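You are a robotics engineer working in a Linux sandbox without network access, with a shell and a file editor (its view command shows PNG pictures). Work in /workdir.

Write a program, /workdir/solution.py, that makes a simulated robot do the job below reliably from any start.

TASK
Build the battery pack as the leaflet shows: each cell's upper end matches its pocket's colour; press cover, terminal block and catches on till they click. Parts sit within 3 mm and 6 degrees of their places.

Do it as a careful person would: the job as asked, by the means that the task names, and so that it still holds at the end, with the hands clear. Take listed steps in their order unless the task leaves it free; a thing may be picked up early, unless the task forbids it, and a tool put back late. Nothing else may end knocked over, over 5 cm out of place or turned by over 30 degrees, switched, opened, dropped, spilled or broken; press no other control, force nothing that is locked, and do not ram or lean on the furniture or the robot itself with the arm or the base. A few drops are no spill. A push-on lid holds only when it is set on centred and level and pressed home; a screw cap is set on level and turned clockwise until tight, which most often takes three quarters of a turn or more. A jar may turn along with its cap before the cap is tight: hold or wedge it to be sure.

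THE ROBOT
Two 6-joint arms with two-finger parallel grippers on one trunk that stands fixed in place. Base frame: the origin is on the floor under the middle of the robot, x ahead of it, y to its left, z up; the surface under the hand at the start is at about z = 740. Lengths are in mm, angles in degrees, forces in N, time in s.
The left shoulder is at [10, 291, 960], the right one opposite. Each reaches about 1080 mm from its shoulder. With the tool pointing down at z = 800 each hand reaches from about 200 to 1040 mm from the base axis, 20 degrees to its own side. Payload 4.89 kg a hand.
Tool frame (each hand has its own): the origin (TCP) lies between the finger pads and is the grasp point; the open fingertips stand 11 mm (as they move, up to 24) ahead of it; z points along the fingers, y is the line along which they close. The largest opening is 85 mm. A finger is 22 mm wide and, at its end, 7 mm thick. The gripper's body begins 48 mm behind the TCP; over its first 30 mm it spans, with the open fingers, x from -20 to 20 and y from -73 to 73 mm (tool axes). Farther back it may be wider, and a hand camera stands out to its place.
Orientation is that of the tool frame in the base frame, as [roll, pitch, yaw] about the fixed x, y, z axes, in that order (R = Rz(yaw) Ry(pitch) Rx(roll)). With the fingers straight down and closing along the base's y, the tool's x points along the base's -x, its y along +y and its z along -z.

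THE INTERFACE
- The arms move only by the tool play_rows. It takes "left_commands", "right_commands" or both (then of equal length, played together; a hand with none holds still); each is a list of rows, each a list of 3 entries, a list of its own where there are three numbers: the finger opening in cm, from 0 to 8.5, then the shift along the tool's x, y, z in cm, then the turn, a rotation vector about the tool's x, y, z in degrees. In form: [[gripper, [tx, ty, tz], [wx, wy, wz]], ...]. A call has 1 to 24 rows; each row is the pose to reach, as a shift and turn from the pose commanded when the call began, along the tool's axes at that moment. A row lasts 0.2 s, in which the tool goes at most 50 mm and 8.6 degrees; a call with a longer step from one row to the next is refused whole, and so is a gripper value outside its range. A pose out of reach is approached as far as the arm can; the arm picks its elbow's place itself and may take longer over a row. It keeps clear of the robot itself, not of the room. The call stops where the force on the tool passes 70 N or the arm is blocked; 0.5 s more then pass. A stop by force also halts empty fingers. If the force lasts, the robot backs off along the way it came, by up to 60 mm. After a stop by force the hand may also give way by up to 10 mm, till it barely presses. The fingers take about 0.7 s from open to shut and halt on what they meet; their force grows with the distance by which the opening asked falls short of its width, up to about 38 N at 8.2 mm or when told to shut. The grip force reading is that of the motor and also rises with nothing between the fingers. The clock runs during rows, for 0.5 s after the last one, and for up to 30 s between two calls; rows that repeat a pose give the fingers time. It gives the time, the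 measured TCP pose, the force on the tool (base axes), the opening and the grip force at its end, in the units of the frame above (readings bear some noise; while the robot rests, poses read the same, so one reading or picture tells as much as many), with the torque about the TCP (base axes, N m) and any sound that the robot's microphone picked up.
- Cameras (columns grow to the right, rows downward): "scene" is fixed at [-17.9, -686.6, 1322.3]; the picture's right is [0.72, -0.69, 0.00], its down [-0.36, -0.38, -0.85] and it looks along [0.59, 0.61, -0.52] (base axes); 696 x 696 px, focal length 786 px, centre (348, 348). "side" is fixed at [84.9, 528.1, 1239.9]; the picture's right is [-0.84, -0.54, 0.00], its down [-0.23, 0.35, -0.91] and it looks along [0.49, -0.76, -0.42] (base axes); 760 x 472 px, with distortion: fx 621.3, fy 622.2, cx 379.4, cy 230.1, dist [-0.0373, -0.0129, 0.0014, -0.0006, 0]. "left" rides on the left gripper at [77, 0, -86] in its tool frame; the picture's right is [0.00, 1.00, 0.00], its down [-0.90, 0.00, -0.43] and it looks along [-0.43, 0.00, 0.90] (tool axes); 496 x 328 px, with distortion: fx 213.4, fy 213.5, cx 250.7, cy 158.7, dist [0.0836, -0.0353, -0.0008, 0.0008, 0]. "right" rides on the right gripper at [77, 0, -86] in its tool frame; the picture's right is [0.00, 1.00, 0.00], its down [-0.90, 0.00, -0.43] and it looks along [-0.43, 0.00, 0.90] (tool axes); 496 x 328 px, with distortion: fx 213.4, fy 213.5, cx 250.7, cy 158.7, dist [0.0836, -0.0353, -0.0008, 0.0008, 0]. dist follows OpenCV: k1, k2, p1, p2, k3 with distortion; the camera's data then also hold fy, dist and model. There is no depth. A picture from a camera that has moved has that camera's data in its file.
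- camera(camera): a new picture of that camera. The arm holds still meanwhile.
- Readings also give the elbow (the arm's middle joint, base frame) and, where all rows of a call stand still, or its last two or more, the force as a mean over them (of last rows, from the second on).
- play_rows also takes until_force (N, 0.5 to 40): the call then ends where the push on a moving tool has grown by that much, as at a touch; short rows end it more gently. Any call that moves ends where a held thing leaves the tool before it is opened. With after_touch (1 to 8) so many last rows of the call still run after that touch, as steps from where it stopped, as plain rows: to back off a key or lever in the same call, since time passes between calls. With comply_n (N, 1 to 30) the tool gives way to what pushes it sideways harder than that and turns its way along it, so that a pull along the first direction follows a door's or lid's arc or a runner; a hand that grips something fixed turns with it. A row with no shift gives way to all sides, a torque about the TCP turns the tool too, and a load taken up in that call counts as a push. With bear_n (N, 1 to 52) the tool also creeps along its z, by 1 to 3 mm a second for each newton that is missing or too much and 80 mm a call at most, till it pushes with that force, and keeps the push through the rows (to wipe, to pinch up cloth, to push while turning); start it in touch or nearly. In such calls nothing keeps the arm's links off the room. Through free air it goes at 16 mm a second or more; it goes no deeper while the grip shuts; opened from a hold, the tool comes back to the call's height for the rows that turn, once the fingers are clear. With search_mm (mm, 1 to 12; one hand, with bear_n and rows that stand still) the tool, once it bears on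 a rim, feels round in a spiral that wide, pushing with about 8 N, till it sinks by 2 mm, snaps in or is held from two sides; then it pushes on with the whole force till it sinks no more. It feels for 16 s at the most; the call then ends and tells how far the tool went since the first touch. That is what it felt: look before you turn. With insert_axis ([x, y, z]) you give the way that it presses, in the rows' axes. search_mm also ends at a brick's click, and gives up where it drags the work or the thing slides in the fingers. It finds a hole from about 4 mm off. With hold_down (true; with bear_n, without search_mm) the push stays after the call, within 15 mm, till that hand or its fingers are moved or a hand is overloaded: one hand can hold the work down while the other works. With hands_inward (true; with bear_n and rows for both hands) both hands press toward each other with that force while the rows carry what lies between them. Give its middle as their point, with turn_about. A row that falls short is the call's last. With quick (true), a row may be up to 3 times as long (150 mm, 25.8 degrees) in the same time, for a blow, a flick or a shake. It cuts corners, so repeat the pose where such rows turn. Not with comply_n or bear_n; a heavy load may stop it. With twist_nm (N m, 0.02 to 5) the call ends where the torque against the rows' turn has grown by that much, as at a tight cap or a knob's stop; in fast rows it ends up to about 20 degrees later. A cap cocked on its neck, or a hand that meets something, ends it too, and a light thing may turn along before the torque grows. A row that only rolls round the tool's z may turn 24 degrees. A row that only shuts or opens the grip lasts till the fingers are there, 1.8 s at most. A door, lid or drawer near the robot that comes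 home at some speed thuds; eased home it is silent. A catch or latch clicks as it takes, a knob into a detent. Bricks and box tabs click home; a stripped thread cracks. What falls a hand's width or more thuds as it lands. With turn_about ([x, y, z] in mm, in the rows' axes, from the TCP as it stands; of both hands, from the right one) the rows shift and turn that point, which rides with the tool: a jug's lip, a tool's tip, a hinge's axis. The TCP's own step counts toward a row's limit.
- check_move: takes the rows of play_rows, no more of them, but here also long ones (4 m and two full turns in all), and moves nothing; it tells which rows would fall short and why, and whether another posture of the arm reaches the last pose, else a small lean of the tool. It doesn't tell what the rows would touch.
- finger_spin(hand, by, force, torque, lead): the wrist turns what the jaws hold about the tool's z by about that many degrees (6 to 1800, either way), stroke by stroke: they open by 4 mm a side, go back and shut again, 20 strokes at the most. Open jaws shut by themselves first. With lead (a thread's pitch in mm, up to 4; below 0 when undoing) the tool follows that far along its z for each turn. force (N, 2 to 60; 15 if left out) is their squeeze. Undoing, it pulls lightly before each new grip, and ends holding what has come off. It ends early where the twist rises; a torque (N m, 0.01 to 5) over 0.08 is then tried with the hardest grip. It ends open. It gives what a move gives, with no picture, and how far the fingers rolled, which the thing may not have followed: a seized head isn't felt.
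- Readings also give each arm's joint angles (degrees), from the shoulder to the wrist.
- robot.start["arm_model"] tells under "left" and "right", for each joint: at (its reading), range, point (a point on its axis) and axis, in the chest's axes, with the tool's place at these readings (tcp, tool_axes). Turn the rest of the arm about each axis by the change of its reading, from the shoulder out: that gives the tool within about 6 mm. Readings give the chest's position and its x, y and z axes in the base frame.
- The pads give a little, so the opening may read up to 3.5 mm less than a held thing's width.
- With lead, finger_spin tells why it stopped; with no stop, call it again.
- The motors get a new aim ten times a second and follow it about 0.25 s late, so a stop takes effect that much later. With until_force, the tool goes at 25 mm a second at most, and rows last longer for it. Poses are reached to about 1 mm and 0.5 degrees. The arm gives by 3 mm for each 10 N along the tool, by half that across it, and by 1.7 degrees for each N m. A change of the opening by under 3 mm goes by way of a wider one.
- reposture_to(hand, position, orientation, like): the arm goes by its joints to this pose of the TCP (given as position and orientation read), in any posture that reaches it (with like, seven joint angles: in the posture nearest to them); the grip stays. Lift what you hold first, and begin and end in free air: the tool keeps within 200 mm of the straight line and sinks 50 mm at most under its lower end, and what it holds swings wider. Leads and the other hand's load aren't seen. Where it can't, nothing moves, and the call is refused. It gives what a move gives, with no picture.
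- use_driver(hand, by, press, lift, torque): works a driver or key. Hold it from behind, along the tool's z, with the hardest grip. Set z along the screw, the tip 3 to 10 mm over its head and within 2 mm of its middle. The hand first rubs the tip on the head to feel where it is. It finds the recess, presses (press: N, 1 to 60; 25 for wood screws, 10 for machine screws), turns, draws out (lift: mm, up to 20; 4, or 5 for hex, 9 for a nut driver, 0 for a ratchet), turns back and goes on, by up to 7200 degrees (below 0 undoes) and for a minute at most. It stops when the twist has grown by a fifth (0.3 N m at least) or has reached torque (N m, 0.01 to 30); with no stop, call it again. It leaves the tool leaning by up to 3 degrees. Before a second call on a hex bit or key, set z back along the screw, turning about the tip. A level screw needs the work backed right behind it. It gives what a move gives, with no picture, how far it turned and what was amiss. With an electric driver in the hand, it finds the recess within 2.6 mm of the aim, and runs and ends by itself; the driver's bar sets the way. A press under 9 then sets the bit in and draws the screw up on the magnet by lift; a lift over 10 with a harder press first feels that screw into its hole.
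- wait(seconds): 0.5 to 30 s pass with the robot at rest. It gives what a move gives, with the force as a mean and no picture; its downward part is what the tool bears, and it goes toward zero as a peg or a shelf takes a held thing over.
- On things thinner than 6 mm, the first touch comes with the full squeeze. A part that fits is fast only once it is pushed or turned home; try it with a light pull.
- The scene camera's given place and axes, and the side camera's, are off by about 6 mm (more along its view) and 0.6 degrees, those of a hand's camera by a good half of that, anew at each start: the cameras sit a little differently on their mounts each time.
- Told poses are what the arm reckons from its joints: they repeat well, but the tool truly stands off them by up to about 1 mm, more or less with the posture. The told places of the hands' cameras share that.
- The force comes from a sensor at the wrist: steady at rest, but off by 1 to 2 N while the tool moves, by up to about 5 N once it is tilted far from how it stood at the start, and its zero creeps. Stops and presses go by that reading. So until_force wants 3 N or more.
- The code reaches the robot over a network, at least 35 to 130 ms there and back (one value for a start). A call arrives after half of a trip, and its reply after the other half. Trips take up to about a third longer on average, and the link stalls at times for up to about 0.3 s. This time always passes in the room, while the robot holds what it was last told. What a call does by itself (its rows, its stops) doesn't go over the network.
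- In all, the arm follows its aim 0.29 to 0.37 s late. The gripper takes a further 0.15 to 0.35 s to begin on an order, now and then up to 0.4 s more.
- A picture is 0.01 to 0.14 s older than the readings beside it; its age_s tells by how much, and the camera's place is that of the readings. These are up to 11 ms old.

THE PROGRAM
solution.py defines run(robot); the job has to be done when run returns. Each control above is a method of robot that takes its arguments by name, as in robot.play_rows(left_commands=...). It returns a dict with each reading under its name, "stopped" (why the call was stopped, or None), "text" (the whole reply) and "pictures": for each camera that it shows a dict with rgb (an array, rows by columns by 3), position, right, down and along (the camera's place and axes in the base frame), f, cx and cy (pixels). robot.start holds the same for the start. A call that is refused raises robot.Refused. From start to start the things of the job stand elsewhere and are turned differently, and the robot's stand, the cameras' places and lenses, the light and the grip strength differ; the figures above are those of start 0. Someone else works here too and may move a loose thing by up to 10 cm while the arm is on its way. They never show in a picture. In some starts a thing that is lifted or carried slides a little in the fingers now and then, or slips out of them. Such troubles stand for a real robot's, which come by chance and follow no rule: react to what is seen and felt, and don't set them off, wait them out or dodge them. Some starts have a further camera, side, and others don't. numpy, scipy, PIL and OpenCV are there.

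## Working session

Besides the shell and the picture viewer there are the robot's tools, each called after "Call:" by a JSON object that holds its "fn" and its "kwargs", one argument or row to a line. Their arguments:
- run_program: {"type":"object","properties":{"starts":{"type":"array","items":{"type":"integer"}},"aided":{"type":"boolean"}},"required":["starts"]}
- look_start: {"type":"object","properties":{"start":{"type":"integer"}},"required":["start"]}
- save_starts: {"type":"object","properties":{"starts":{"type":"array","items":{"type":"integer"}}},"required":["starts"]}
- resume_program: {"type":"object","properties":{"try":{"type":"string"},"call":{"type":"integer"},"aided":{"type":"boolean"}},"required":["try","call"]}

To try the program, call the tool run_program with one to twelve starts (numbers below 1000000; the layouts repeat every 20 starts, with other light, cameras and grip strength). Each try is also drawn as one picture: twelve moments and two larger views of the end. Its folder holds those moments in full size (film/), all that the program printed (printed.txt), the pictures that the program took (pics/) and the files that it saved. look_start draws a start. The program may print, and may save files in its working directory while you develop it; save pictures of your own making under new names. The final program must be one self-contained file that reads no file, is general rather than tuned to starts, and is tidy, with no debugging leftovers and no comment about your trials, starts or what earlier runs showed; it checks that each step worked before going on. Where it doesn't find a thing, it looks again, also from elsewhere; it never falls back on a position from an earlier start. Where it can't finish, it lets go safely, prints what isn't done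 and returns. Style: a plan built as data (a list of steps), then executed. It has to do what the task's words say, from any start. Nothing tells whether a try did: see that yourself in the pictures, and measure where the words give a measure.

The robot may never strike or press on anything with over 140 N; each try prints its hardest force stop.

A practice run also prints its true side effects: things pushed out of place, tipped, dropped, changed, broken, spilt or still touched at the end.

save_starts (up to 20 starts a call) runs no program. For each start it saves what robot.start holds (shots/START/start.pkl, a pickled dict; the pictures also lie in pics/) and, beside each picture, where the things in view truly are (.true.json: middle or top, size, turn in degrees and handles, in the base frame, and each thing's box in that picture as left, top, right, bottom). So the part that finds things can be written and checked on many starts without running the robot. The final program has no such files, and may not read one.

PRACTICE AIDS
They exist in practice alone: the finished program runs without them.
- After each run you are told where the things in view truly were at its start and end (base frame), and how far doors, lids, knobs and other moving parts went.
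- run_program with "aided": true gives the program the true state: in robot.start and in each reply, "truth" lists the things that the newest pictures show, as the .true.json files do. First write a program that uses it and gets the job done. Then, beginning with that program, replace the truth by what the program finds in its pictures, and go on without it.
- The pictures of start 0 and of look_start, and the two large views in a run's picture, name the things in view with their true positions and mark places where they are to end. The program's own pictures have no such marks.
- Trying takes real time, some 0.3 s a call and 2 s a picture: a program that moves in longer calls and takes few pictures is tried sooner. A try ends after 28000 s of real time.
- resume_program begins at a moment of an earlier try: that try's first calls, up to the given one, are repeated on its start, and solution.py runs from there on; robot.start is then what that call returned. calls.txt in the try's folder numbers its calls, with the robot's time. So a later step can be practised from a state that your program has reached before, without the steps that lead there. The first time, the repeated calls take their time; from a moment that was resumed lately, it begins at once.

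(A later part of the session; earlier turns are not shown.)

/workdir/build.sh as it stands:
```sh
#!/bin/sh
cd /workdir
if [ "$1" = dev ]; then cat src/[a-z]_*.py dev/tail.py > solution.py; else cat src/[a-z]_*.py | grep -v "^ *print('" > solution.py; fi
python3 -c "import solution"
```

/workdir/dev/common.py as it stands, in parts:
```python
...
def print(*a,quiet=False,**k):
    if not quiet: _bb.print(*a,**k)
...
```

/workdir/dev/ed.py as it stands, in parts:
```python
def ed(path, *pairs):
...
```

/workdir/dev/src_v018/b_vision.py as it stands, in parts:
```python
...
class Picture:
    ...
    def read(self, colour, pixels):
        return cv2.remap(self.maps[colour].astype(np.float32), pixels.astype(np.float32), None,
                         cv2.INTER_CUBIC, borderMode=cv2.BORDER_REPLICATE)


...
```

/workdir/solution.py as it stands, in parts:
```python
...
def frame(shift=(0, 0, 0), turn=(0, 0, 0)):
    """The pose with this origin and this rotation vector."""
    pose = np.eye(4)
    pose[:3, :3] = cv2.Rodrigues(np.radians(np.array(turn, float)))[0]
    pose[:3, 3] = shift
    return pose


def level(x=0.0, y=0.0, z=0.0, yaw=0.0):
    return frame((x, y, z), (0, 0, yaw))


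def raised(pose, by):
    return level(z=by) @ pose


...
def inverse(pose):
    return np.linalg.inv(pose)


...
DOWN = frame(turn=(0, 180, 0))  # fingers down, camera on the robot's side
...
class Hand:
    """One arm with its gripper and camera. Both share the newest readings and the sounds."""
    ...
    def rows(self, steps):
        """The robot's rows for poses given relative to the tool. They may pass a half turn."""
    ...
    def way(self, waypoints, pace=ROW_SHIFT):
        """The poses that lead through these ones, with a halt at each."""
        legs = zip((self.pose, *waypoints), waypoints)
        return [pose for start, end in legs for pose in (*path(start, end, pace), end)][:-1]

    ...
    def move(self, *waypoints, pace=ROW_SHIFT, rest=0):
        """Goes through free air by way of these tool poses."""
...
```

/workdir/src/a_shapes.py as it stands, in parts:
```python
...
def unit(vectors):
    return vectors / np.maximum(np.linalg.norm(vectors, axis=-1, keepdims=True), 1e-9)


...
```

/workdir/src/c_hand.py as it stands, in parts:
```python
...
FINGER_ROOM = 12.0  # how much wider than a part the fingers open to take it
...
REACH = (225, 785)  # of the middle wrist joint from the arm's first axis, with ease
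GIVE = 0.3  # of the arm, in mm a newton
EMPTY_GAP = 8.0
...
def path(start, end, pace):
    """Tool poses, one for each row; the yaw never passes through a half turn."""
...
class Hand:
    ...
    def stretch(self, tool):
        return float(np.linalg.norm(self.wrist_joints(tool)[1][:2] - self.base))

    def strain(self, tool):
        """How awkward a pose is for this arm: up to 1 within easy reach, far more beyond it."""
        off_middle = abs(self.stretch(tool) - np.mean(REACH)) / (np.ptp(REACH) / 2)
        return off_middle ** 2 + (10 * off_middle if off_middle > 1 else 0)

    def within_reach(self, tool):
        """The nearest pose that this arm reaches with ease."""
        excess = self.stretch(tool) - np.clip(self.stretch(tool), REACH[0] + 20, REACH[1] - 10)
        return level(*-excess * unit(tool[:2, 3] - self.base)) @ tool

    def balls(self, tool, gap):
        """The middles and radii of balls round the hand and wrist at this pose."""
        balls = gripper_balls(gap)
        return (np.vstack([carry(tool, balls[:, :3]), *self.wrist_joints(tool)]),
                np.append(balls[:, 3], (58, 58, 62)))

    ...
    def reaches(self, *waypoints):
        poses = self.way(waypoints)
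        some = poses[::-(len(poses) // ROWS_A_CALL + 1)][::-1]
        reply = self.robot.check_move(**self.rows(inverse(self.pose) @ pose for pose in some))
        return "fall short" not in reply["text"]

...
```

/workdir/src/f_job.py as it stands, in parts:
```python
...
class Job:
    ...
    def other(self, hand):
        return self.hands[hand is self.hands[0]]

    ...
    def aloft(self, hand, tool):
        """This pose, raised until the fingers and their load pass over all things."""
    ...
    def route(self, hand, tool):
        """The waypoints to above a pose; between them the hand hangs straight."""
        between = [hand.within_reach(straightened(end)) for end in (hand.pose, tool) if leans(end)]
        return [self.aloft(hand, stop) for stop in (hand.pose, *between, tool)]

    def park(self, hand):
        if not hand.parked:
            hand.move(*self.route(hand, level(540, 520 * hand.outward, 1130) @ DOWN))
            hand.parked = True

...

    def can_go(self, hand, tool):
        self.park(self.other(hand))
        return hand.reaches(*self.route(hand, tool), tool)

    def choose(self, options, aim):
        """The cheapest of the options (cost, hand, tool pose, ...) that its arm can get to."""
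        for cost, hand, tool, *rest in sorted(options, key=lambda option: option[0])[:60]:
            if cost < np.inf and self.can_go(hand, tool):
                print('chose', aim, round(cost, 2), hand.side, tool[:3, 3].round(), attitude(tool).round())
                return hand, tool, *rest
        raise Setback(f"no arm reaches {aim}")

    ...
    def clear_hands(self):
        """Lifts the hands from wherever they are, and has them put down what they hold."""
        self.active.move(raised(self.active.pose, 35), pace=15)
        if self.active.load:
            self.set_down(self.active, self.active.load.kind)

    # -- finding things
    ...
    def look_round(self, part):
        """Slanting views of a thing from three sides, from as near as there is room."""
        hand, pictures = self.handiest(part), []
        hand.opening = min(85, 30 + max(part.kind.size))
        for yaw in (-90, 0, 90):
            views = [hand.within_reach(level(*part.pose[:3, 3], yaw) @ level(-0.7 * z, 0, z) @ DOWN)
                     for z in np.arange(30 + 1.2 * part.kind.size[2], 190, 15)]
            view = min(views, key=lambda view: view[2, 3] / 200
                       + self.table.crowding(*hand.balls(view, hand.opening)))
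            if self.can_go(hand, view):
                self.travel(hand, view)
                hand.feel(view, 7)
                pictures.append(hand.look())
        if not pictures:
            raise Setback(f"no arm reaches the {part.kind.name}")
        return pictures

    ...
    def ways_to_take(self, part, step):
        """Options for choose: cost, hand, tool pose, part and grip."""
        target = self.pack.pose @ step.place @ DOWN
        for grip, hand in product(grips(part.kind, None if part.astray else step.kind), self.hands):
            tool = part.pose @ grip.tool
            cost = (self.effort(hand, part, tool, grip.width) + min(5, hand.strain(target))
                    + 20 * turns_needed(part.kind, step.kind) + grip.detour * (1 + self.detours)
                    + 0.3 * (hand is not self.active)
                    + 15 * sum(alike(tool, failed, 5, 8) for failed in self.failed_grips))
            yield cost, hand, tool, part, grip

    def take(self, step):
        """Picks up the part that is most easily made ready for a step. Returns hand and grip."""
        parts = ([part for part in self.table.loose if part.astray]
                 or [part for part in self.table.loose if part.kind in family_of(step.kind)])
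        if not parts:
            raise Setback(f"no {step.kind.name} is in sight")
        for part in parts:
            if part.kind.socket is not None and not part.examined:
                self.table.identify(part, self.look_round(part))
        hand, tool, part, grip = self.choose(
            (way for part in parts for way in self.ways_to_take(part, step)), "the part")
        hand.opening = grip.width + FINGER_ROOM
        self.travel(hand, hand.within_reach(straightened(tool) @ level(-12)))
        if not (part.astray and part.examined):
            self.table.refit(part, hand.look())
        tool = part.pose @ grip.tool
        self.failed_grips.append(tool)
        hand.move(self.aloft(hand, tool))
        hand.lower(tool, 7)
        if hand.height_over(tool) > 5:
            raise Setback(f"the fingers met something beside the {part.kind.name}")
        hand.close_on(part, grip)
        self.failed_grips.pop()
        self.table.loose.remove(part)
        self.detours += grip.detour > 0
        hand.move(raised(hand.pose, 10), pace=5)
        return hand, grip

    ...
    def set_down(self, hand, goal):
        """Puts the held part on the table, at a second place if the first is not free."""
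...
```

View /workdir/runs/019_start120/film.png

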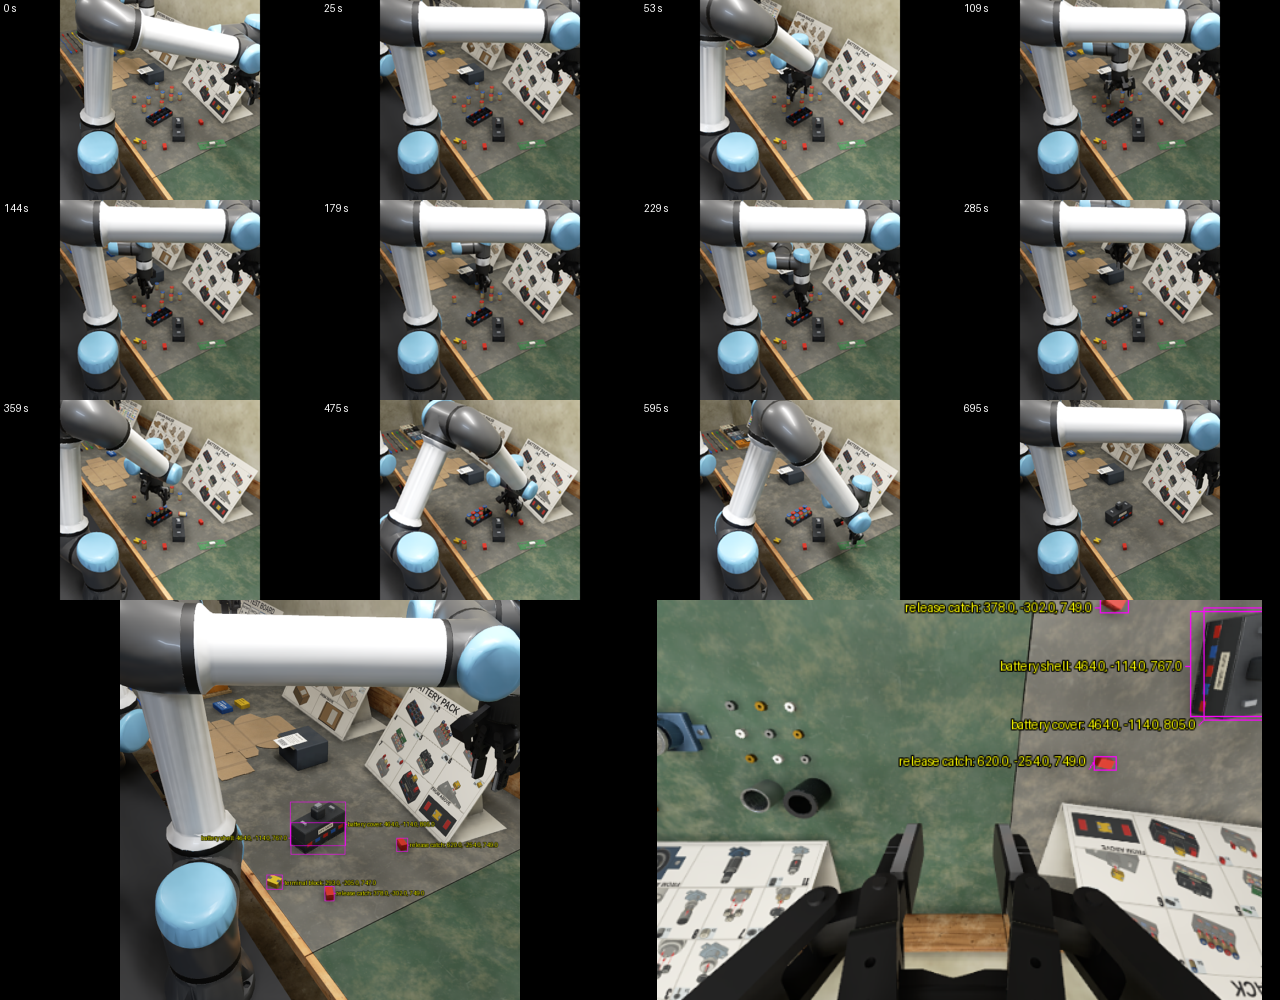

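```bash
cd /workdir; python3 - <<'E'
import glob,json
F=sorted(glob.glob('runs/019_start120/pics/*.json'),key=lambda f:int(f.split('/')[-1].split('_')[0]))
print(' | '.join(f.split('/')[-1][:5]+' '+','.join(str(round(x)) for x in json.load(open(f))['position']) for f in F[24:]))
E
awk '{printf "%s:%s%s ", $1,int($2),substr($4,1,2)}' runs/019_start120/calls.txt | cut -c1100-; ls runs/019_start120/film
```

```text
063_l 418,26,939 | 073_l 372,-17,971 | 082_l 355,-105,940 | 086_l 360,-27,941 | 095_l 348,-97,970 | 106_l 386,-131,941 | 109_l 513,34,940 | 118_l 408,-65,971 | 128_l 406,-113,940 | 131_l 478,2,940 | 140_l 411,-90,970 | 149_l 432,-93,940 | 152_l 579,64,941 | 161_l 426,-85,970 | 170_l 462,-116,941 | 174_l 535,-18,940 | 187_l 264,262,1133 | 189_l 264,22,1131 | 191_l 475,24,1132 | 193_l 683,23,1131 | 196_l 684,262,1132 | 198_l 474,263,1131 | 202_r 263,-339,1130 | 204_r 263,-99,1131 | 207_r 473,-98,1131 | 209_r 683,-99,1131 | 211_r 684,-339,1131 | 213_r 473,-339,1132 | 216_r 362,-164,959 | 220_r 355,71,959 | 228_r 332,-78,990 | 237_r 362,-163,959 | 240_r 584,-31,940 | 249_r 427,-87,972 | 257_r 383,-129,940 | 260_r 582,47,940 | 269_r 412,-93,970 | 277_r 410,-139,940 | 281_r 534,-209,941 | 296_r 626,-249,940 | 313_r 556,-174,941 | 321_r 421,-157,970 | 330_r 440,-148,940 | 335_l 236,-257,939 | 344_l 440,-110,969 | 352_l 461,-112,940 | 356_r 509,-372,941 | 365_r 405,-216,945 | 374_r 406,-126,941 | 377_r 432,-213,941 | 386_r 460,-97,982 | 397_r 407,-125,941 | 404_l 293,-52,934
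 127:238ca 128:239pl 129:242pl 130:243pl 131:245pl 132:246pl 133:247ch 134:250pl 135:250ca 136:251pl 137:254pl 138:256pl 139:260pl 140:261pl 141:263pl 142:264pl 143:265ca 144:265ch 145:268pl 146:269ca 147:269pl 148:272pl 149:274pl 150:276pl 151:277pl 152:277ch 153:280pl 154:281pl 155:282pl 156:285pl 157:289pl 158:289ca 159:292pl 160:292ca 161:295pl 162:295ca 163:298pl 164:298ca 165:301pl 166:301ca 167:304pl 168:304ca 169:306pl 170:309pl 171:312pl 172:312ca 173:315pl 174:315ca 175:318pl 176:318ca 177:320pl 178:321ca 179:323pl 180:323ca 181:326pl 182:326ca 183:341pl 184:341ca 185:359ch 186:362pl 187:362ca 188:363pl 189:367pl 190:369pl 191:371pl 192:372pl 193:372ch 194:375pl 195:375ca 196:376pl 197:381pl 198:382pl 199:384pl 200:386pl 201:387pl 202:389pl 203:389ca 204:390ch 205:393pl 206:393ca 207:394pl 208:397pl 209:399pl 210:401pl 211:402pl 212:402ch 213:405pl 214:405ca 215:406pl 216:409pl 217:410pl 218:413pl 219:415pl 220:416pl 221:418pl 222:418ca 223:419ch 224:422pl 225:422ca 226:423pl 227:426pl 228:428pl 229:430pl 230:431pl 231:431ch 232:434pl 233:434ca 234:435pl 235:439pl 236:440pl 237:442pl 238:444pl 239:445pl 240:447pl 241:447ca 242:448ch 243:451pl 244:451ca 245:452pl 246:456pl 247:458pl 248:461pl 249:462pl 250:463ch 251:466pl 252:471pl 253:473pl 254:475pl 255:476pl 256:477ch 257:481pl 258:481ca 259:482pl 260:487pl 261:488pl 262:490pl 263:492pl 264:494ch 265:498pl 266:500pl 267:504pl 268:507pl 269:508pl 270:510pl 271:510ch 272:515pl 273:517pl 274:517ca 275:518pl 276:521pl 277:523pl 278:525pl 279:526pl 280:526ch 281:529pl 282:529ca 283:530pl 284:533pl 285:534pl 286:537pl 287:539pl 288:540pl 289:542pl 290:542ca 291:546pl 292:546ch 293:552pl 294:554pl 295:554ca 296:555pl 297:558pl 298:560pl 299:562pl 300:564pl 301:564ch 302:567pl 303:567ca 304:568pl 305:572pl 306:573pl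 307:576pl 308:577pl 309:579pl 310:580pl 311:581ca 312:585pl 313:586ch 314:589pl 315:589ca 316:590pl 317:594pl 318:596pl 319:598pl 320:599pl 321:599ch 322:602pl 323:602ca 324:604pl 325:606pl 326:607pl 327:608pl 328:611pl 329:612pl 330:614pl 331:615pl 332:616ca 333:616ch 334:619pl 335:619ca 336:620pl 337:623pl 338:624pl 339:626pl 340:628pl 341:628ch 342:631pl 343:631ca 344:632pl 345:634pl 346:635pl 347:637pl 348:638pl 349:639pl 350:642pl 351:644pl 352:645pl 353:649pl 354:649ca 355:653pl 356:653ch 357:660pl 358:661pl 359:664pl 360:664ca 361:665ch 362:668pl 363:669pl 364:670pl 365:671pl 366:672pl 367:673pl 368:674pl 369:675pl 370:676pl 371:677pl 372:678pl 373:679pl 374:680pl 375:681pl 376:681pl 377:682pl 378:683pl 379:684pl 380:685pl 381:686pl 382:687pl 383:688pl 384:689pl 385:690pl 386:695pl 
00_0s.png
01_25s.png
02_53s.png
03_109s.png
04_144s.png
05_179s.png
06_229s.png
07_285s.png
08_359s.png
09_475s.png
10_595s.png
11_695s.png
```

```bash
cd /workdir && ./build.sh && cat >> solution.py <<'E'


def run(robot):
    print("\n".join(l for l in robot.start["text"].split("\n") if not l.startswith(("chest", "right_f", "right_g"))))
E
```

```text
(no output)
```

Call:
{"fn": "resume_program", "kwargs": {
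  "try": "019_start120",
  "call": 154
}}

```text
start 120: the program ran to its end; ended at 282 s after 0 calls; force stops 0; side effects: none; picture: runs/020_start120/film.png
truly, at the start (base frame, mm): battery shell middle [466.0, -115.0, 767.0], turned 11.0 degrees; battery cell middle [524.0, -44.0, 761.0], turned 152.0 degrees; battery cell middle [650.0, -31.0, 761.0], turned 125.0 degrees; battery cell middle [420.0, 71.0, 761.0], turned 26.0 degrees; battery cell middle [426.0, -29.0, 761.0], turned 83.0 degrees; battery cell middle [577.0, 32.0, 761.0], turned 108.0 degrees; battery cell middle [600.0, -19.0, 761.0], turned -91.0 degrees; battery cell middle [484.0, 25.0, 761.0], turned 72.0 degrees; battery cell middle [649.0, 47.0, 761.0], turned -84.0 degrees; battery cell middle [596.0, 125.0, 761.0], turned 104.0 degrees; battery cell middle [300.0, -258.0, 761.0], turned 124.0 degrees; link plate middle [570.0, -395.0, 747.0], turned -21.0 degrees; battery cover middle [489.0, -245.0, 777.0], turned 57.0 degrees; terminal block middle [293.0, -205.0, 747.0], turned 120.0 degrees; release catch middle [620.0, -254.0, 749.0], turned 167.0 degrees; release catch middle [378.0, -302.0, 749.0], turned -24.0 degrees
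truly, at the end (base frame, mm): battery shell middle [464.0, -115.0, 767.0], turned 11.0 degrees; battery cell middle [487.0, -97.0, 765.0], turned -167.0 degrees; battery cell middle [650.0, -31.0, 761.0], turned 125.0 degrees; battery cell middle [420.0, 71.0, 761.0], turned 26.0 degrees; battery cell middle [436.0, -108.0, 765.0], turned 109.0 degrees; battery cell middle [462.0, -102.0, 765.0], turned 119.0 degrees; battery cell middle [576.0, -162.0, 751.0], turned -131.0 degrees; battery cell middle [410.0, -112.0, 765.0], turned 72.0 degrees; battery cell middle [649.0, 47.0, 761.0], turned -84.0 degrees; battery cell middle [513.0, -93.0, 765.0], turned 55.0 degrees; battery cell middle [300.0, -258.0, 761.0], turned 124.0 degrees; link plate middle [570.0, -395.0, 747.0], turned -21.0 degrees; battery cover middle [488.0, -247.0, 777.0], turned 58.0 degrees; terminal block middle [293.0, -205.0, 747.0], turned 120.0 degrees; release catch middle [620.0, -254.0, 749.0], turned 167.0 degrees; release catch middle [378.0, -302.0, 749.0], turned -24.0 degrees
time: 281.6
left_position: [469.5, -110.8, 884.6]
left_orientation: [-179.9, -0.2, -154.5]
left_ft_force: [0.3, 0.2, 0.4]
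left_ft_torque: [-0.04, 0.06, 0.0]
left_finger_gap: 0.0
left_grasp_force: 26.4
left_joint angles: [40.7, 30.9, 0.0, 89.4, 120.4, 89.7, 66.2]
left_elbow: [220.9, 272.0, 1325.2]
right_position: [541.6, -521.0, 1128.6]
right_orientation: [179.9, -0.1, -179.7]
right_joint angles: [-27.7, -2.4, 0.0, 94.4, 91.8, 89.9, -28.0]
right_elbow: [46.9, -405.0, 1385.1]
left joints allow a turn about the tool's z of: [240.0, -100.0]
stopped in row 1 (left hand): the held thing left the tool; the commanded pose is now the measured one
```

Call:
{"fn": "resume_program", "kwargs": {
  "try": "019_start120",
  "call": 362
}}

```text
start 120: the program ran to its end; ended at 665 s after 0 calls; force stops 0; side effects: none; picture: runs/021_start120/film.png
truly, at the start (base frame, mm): battery shell middle [466.0, -115.0, 767.0], turned 11.0 degrees; battery cell middle [524.0, -44.0, 761.0], turned 152.0 degrees; battery cell middle [650.0, -31.0, 761.0], turned 125.0 degrees; battery cell middle [420.0, 71.0, 761.0], turned 26.0 degrees; battery cell middle [426.0, -29.0, 761.0], turned 83.0 degrees; battery cell middle [577.0, 32.0, 761.0], turned 108.0 degrees; battery cell middle [600.0, -19.0, 761.0], turned -91.0 degrees; battery cell middle [484.0, 25.0, 761.0], turned 72.0 degrees; battery cell middle [649.0, 47.0, 761.0], turned -84.0 degrees; battery cell middle [596.0, 125.0, 761.0], turned 104.0 degrees; battery cell middle [300.0, -258.0, 761.0], turned 124.0 degrees; link plate middle [570.0, -395.0, 747.0], turned -21.0 degrees; battery cover middle [489.0, -245.0, 777.0], turned 57.0 degrees; terminal block middle [293.0, -205.0, 747.0], turned 120.0 degrees; release catch middle [620.0, -254.0, 749.0], turned 167.0 degrees; release catch middle [378.0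, -302.0, 749.0], turned -24.0 degrees
truly, at the end (base frame, mm): battery shell middle [465.0, -114.0, 767.0], turned 11.0 degrees; battery cell middle [488.0, -96.0, 765.0], turned -167.0 degrees; battery cell middle [441.0, -132.0, 765.0], turned 119.0 degrees; battery cell middle [416.0, -137.0, 765.0], turned 54.0 degrees; battery cell middle [437.0, -107.0, 765.0], turned 109.0 degrees; battery cell middle [462.0, -101.0, 765.0], turned 119.0 degrees; battery cell middle [493.0, -123.0, 765.0], turned -95.0 degrees; battery cell middle [411.0, -111.0, 765.0], turned 72.0 degrees; battery cell middle [467.0, -128.0, 765.0], turned -66.0 degrees; battery cell middle [514.0, -91.0, 765.0], turned 56.0 degrees; battery cell middle [518.0, -117.0, 765.0], turned 120.0 degrees; link plate middle [465.0, -114.0, 794.0], turned 11.0 degrees; battery cover middle [465.0, -114.0, 805.0], turned 11.0 degrees; terminal block middle [293.0, -205.0, 747.0], turned 120.0 degrees; release catch middle [620.0, -254.0, 749.0], turned 167.0 degrees; release catch middle [378.0, -302.0, 749.0], turned -24.0 degrees
time: 665.4
left_position: [218.4, -202.9, 878.7]
left_orientation: [-179.7, 0.2, 177.5]
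left_ft_force: [0.3, 0.6, 0.2]
left_mean force: [0.08, 0.26, 0.31]
left_ft_torque: [-0.09, 0.04, 0.01]
left_finger_gap: 57.6
left_grasp_force: 0.2
left_joint angles: [63.7, 28.0, 0.0, 95.3, 123.7, 90.0, 61.2]
left_elbow: [142.0, 237.8, 1335.0]
right_position: [538.3, -519.8, 1129.0]
right_orientation: [179.7, 0.2, -180.0]
right_mean force: [-0.32, -0.66, 0.05]
right_joint angles: [-27.9, -3.1, 0.0, 95.0, 92.1, 89.7, -27.9]
right_elbow: [43.0, -403.0, 1384.0]
left joints allow a turn about the tool's z of: [0.0, 0.0]
```

Call:
{"fn": "resume_program", "kwargs": {
  "try": "019_start120",
  "call": 367
}}

```text
start 120: the program ran to its end; ended at 670 s after 0 calls; force stops 0; side effects: none; picture: runs/022_start120/film.png
truly, at the start (base frame, mm): battery shell middle [466.0, -115.0, 767.0], turned 11.0 degrees; battery cell middle [524.0, -44.0, 761.0], turned 152.0 degrees; battery cell middle [650.0, -31.0, 761.0], turned 125.0 degrees; battery cell middle [420.0, 71.0, 761.0], turned 26.0 degrees; battery cell middle [426.0, -29.0, 761.0], turned 83.0 degrees; battery cell middle [577.0, 32.0, 761.0], turned 108.0 degrees; battery cell middle [600.0, -19.0, 761.0], turned -91.0 degrees; battery cell middle [484.0, 25.0, 761.0], turned 72.0 degrees; battery cell middle [649.0, 47.0, 761.0], turned -84.0 degrees; battery cell middle [596.0, 125.0, 761.0], turned 104.0 degrees; battery cell middle [300.0, -258.0, 761.0], turned 124.0 degrees; link plate middle [570.0, -395.0, 747.0], turned -21.0 degrees; battery cover middle [489.0, -245.0, 777.0], turned 57.0 degrees; terminal block middle [293.0, -205.0, 747.0], turned 120.0 degrees; release catch middle [620.0, -254.0, 749.0], turned 167.0 degrees; release catch middle [378.0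, -302.0, 749.0], turned -24.0 degrees
truly, at the end (base frame, mm): battery shell middle [465.0, -114.0, 767.0], turned 11.0 degrees; battery cover middle [465.0, -114.0, 805.0], turned 11.0 degrees; terminal block middle [293.0, -205.0, 747.0], turned 120.0 degrees; release catch middle [620.0, -254.0, 749.0], turned 167.0 degrees; release catch middle [378.0, -302.0, 749.0], turned -24.0 degrees
time: 670.0
left_position: [218.5, -202.9, 880.6]
left_orientation: [-179.7, 0.2, 177.4]
left_ft_force: [0.2, 0.4, 0.8]
left_ft_torque: [-0.07, 0.03, -0.01]
left_finger_gap: 57.6
left_grasp_force: 0.1
left_joint angles: [63.7, 27.9, 0.0, 95.2, 123.4, 90.0, 61.2]
left_elbow: [141.9, 239.0, 1336.2]
left hand out of reach, approached as far as the arm can: row 1 (row 1: the arm would meet the other arm; short by 12.0 mm and 0.0 degrees)
right_position: [538.3, -520.0, 1129.0]
right_orientation: [179.7, 0.2, 180.0]
right_joint angles: [-27.9, -3.1, 0.0, 95.0, 92.1, 89.7, -27.9]
right_elbow: [42.9, -403.0, 1384.1]
left joints allow a turn about the tool's z of: [0.0, 0.0]
```

```bash
cd /workdir; ./build.sh && cat >> solution.py <<'E'


def run(robot):
    import re
    st = dict(robot.start)
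    pose = lambda r, s: frame(r[s + "_position"], Rotation.from_euler("xyz", r[s + "_orientation"], degrees=True).as_rotvec(degrees=True))
    h = Hand.__new__(Hand); h.robot, h.side, h.readings, h.sounds, h.opening, h.load = robot, "left", st, Counter(), 34, None
    h.move(level(480, 0, 900) @ DOWN)
    why = {}
    for y in (400, 340, 280, 220, 160, -160, -220, -280, -340, -400):
        row = []
        for x in (220, 250, 280, 310, 340, 370):
            s = ""
            for yaw in (-150, -90, -60, -30, 0, 30, 60, 90):
                t = level(x, y, 800, yaw) @ DOWN
                poses = h.way((raised(t, 80), t)); some = poses[::-(len(poses) // 20 + 1)][::-1]
                text = robot.check_move(**h.rows(inverse(h.pose) @ p for p in some))["text"]
                if "fall short" in text:
                    m = re.search(r"row \d+: ([^;]*);", text); k = re.sub(r"[-\d.]{3,}", "", m[1]) if m else text[:80]
                    s += why.setdefault(k, chr(65 + len(why)))
                else:
                    s += "."
            row.append(s)
        print(f"{y:5d}", *row)
    print(why)
E
```

```text
(no output)
```

Call:
{"fn": "resume_program", "kwargs": {
  "try": "019_start120",
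  "call": 154
}}

```text
start 120: the program ran to its end; ended at 342 s after 481 calls; force stops 0; side effects: none; picture: runs/023_start120/film.png
truly, at the start (base frame, mm): battery shell middle [466.0, -115.0, 767.0], turned 11.0 degrees; battery cell middle [524.0, -44.0, 761.0], turned 152.0 degrees; battery cell middle [650.0, -31.0, 761.0], turned 125.0 degrees; battery cell middle [420.0, 71.0, 761.0], turned 26.0 degrees; battery cell middle [426.0, -29.0, 761.0], turned 83.0 degrees; battery cell middle [577.0, 32.0, 761.0], turned 108.0 degrees; battery cell middle [600.0, -19.0, 761.0], turned -91.0 degrees; battery cell middle [484.0, 25.0, 761.0], turned 72.0 degrees; battery cell middle [649.0, 47.0, 761.0], turned -84.0 degrees; battery cell middle [596.0, 125.0, 761.0], turned 104.0 degrees; battery cell middle [300.0, -258.0, 761.0], turned 124.0 degrees; link plate middle [570.0, -395.0, 747.0], turned -21.0 degrees; battery cover middle [489.0, -245.0, 777.0], turned 57.0 degrees; terminal block middle [293.0, -205.0, 747.0], turned 120.0 degrees; release catch middle [620.0, -254.0, 749.0], turned 167.0 degrees; release catch middle [378.0, -302.0, 749.0], turned -24.0 degrees
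truly, at the end (base frame, mm): battery shell middle [464.0, -115.0, 767.0], turned 11.0 degrees; battery cell middle [487.0, -97.0, 765.0], turned -167.0 degrees; battery cell middle [650.0, -31.0, 761.0], turned 125.0 degrees; battery cell middle [420.0, 71.0, 761.0], turned 26.0 degrees; battery cell middle [436.0, -108.0, 765.0], turned 109.0 degrees; battery cell middle [462.0, -102.0, 765.0], turned 119.0 degrees; battery cell middle [579.0, -158.0, 751.0], turned -131.0 degrees; battery cell middle [410.0, -112.0, 765.0], turned 72.0 degrees; battery cell middle [649.0, 47.0, 761.0], turned -84.0 degrees; battery cell middle [513.0, -93.0, 765.0], turned 55.0 degrees; battery cell middle [300.0, -258.0, 761.0], turned 124.0 degrees; link plate middle [570.0, -395.0, 747.0], turned -21.0 degrees; battery cover middle [488.0, -247.0, 777.0], turned 58.0 degrees; terminal block middle [293.0, -205.0, 747.0], turned 120.0 degrees; release catch middle [620.0, -254.0, 749.0], turned 167.0 degrees; release catch middle [378.0, -302.0, 749.0], turned -24.0 degrees
  400 AAAAAAAA BAAAAAAA BAAAAAAA BAAAAAAA ........ ........
  340 AAAAAAAA AAAAAAAA AAAAAAAA ........ ........ ........
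  280 AAAAAAAA AAAAAAAA AAAAAAAA ........ ........ ........
  220 AAAAAAAA ........ ........ ........ ........ ........
  160 ........ ........ ........ ........ ........ ........
 -160 .....CC. ........ ........ ........ ........ ........
 -220 CCCCCCCC ....CCC. .....C.. ........ ........ ........
 -280 CCCCCCCC CCCCCCCC ....CC.. ........ ........ ........
 -340 CCCCCCCC CCCCCCCC ...CC... ........ ........ ........
 -400 CCCCCCCC CCCCCCCC CCCCCCCC ........ ........ ........
{"the arm would meet the robot's body": 'A', 'joint 6 at its end (1 is at the shoulder)': 'B', 'the arm would meet the other arm': 'C'}
```

```bash
cd /workdir && cat > dev/t_strain.py <<'E'
exec(open('/workdir/dev/common.py').read())
st=pickle.load(open('/workdir/shots/0/start.pkl','rb'))
j=Job(types.SimpleNamespace(start=st,Refused=ValueError));L,R=j.hands;print(L.base,R.base)
for y in (400,340,280,220,160):
    print(y,' | '.join(f'{L.stretch(level(x,y,800)@DOWN):.0f} {L.strain(level(x,y,800)@DOWN):.1f} {R.strain(level(x,y,800)@DOWN):.1f}' for x in (220,250,280,310,340,370)))
E
python3 dev/t_strain.py
```

```text
[ 60. 420.] [  60. -420.]
400 119 15.7 0.7 | 131 15.1 0.7 | 150 14.3 0.8 | 172 13.3 0.8 | 197 12.2 0.9 | 224 11.1 1.0
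340 125 15.4 0.4 | 140 14.7 0.4 | 159 13.9 0.4 | 182 12.9 0.5 | 206 11.8 0.5 | 232 0.9 0.6
280 144 14.6 0.2 | 161 13.8 0.2 | 180 12.9 0.2 | 202 12.0 0.3 | 226 1.0 0.3 | 251 0.8 0.3
220 176 13.1 0.0 | 193 12.4 0.1 | 212 11.6 0.1 | 232 0.9 0.1 | 254 0.8 0.1 | 278 0.7 0.1
160 219 11.3 0.0 | 234 0.9 0.0 | 251 0.8 0.0 | 270 0.7 0.0 | 290 0.6 0.0 | 312 0.5 0.0
```

```bash
cd /workdir && python3 - <<'E'
import sys; sys.path.insert(0,'dev')
from ed import ed
ed('src/c_hand.py',
 "GIVE = 0.3", "PARKED_ARM, BERTH = (115, 320), 205  # where its upper arm stands, and how far a hand keeps off\nGIVE = 0.3",
 ('    def within_reach(self, tool):','    def balls('), '''    def within_reach(self, tool):
        """The nearest pose that this arm reaches with ease, clear of the other arm."""
        excess = self.stretch(tool) - np.clip(self.stretch(tool), REACH[0] + 20, REACH[1] - 10)
        tool = level(*-excess * unit(tool[:2, 3] - self.base)) @ tool
        away = tool[:2, 3] - np.multiply(PARKED_ARM, (1, -self.outward))
        return level(*max(0, BERTH - np.linalg.norm(away)) * unit(away)) @ tool

''')
ed('src/f_job.py',
 ('    def can_go(self, hand, tool):','    def choose('), '''    def can_go(self, hand, tool):
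        """Tells whether a hand gets to a pose, with a little room left toward the other arm."""
        self.park(self.other(hand))
        return all(hand.reaches(*self.route(hand, pose), pose)
                   for pose in (tool, level(-5, -5 * hand.outward) @ tool))

''',
 '''        self.active.move(raised(self.active.pose, 35), pace=15)
        if self.active.load:
            self.set_down(self.active, self.active.load.kind)
''','''        hand = self.active
        lifted = self.aloft(hand, raised(hand.pose, 35))
        hand.move(lifted, hand.within_reach(lifted), pace=15)
        if hand.load:
            self.set_down(hand, hand.load.kind)
''',
 "        for yaw in (-90, 0, 90):\n", "        for yaw in (-90, 0, 90, -45, 45):\n",
 "            if self.can_go(hand, view):\n", "            if len(pictures) < 3 and self.can_go(hand, view):\n",
 '''        hand.opening = grip.width + FINGER_ROOM
        self.travel''','''        self.failed_grips.append(tool)
        hand.opening = grip.width + FINGER_ROOM
        self.travel''',
 '''        tool = part.pose @ grip.tool
        self.failed_grips.append(tool)
''','''        tool = part.pose @ grip.tool
''')
E
./build.sh dev && echo ok
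```

```text
ok
```

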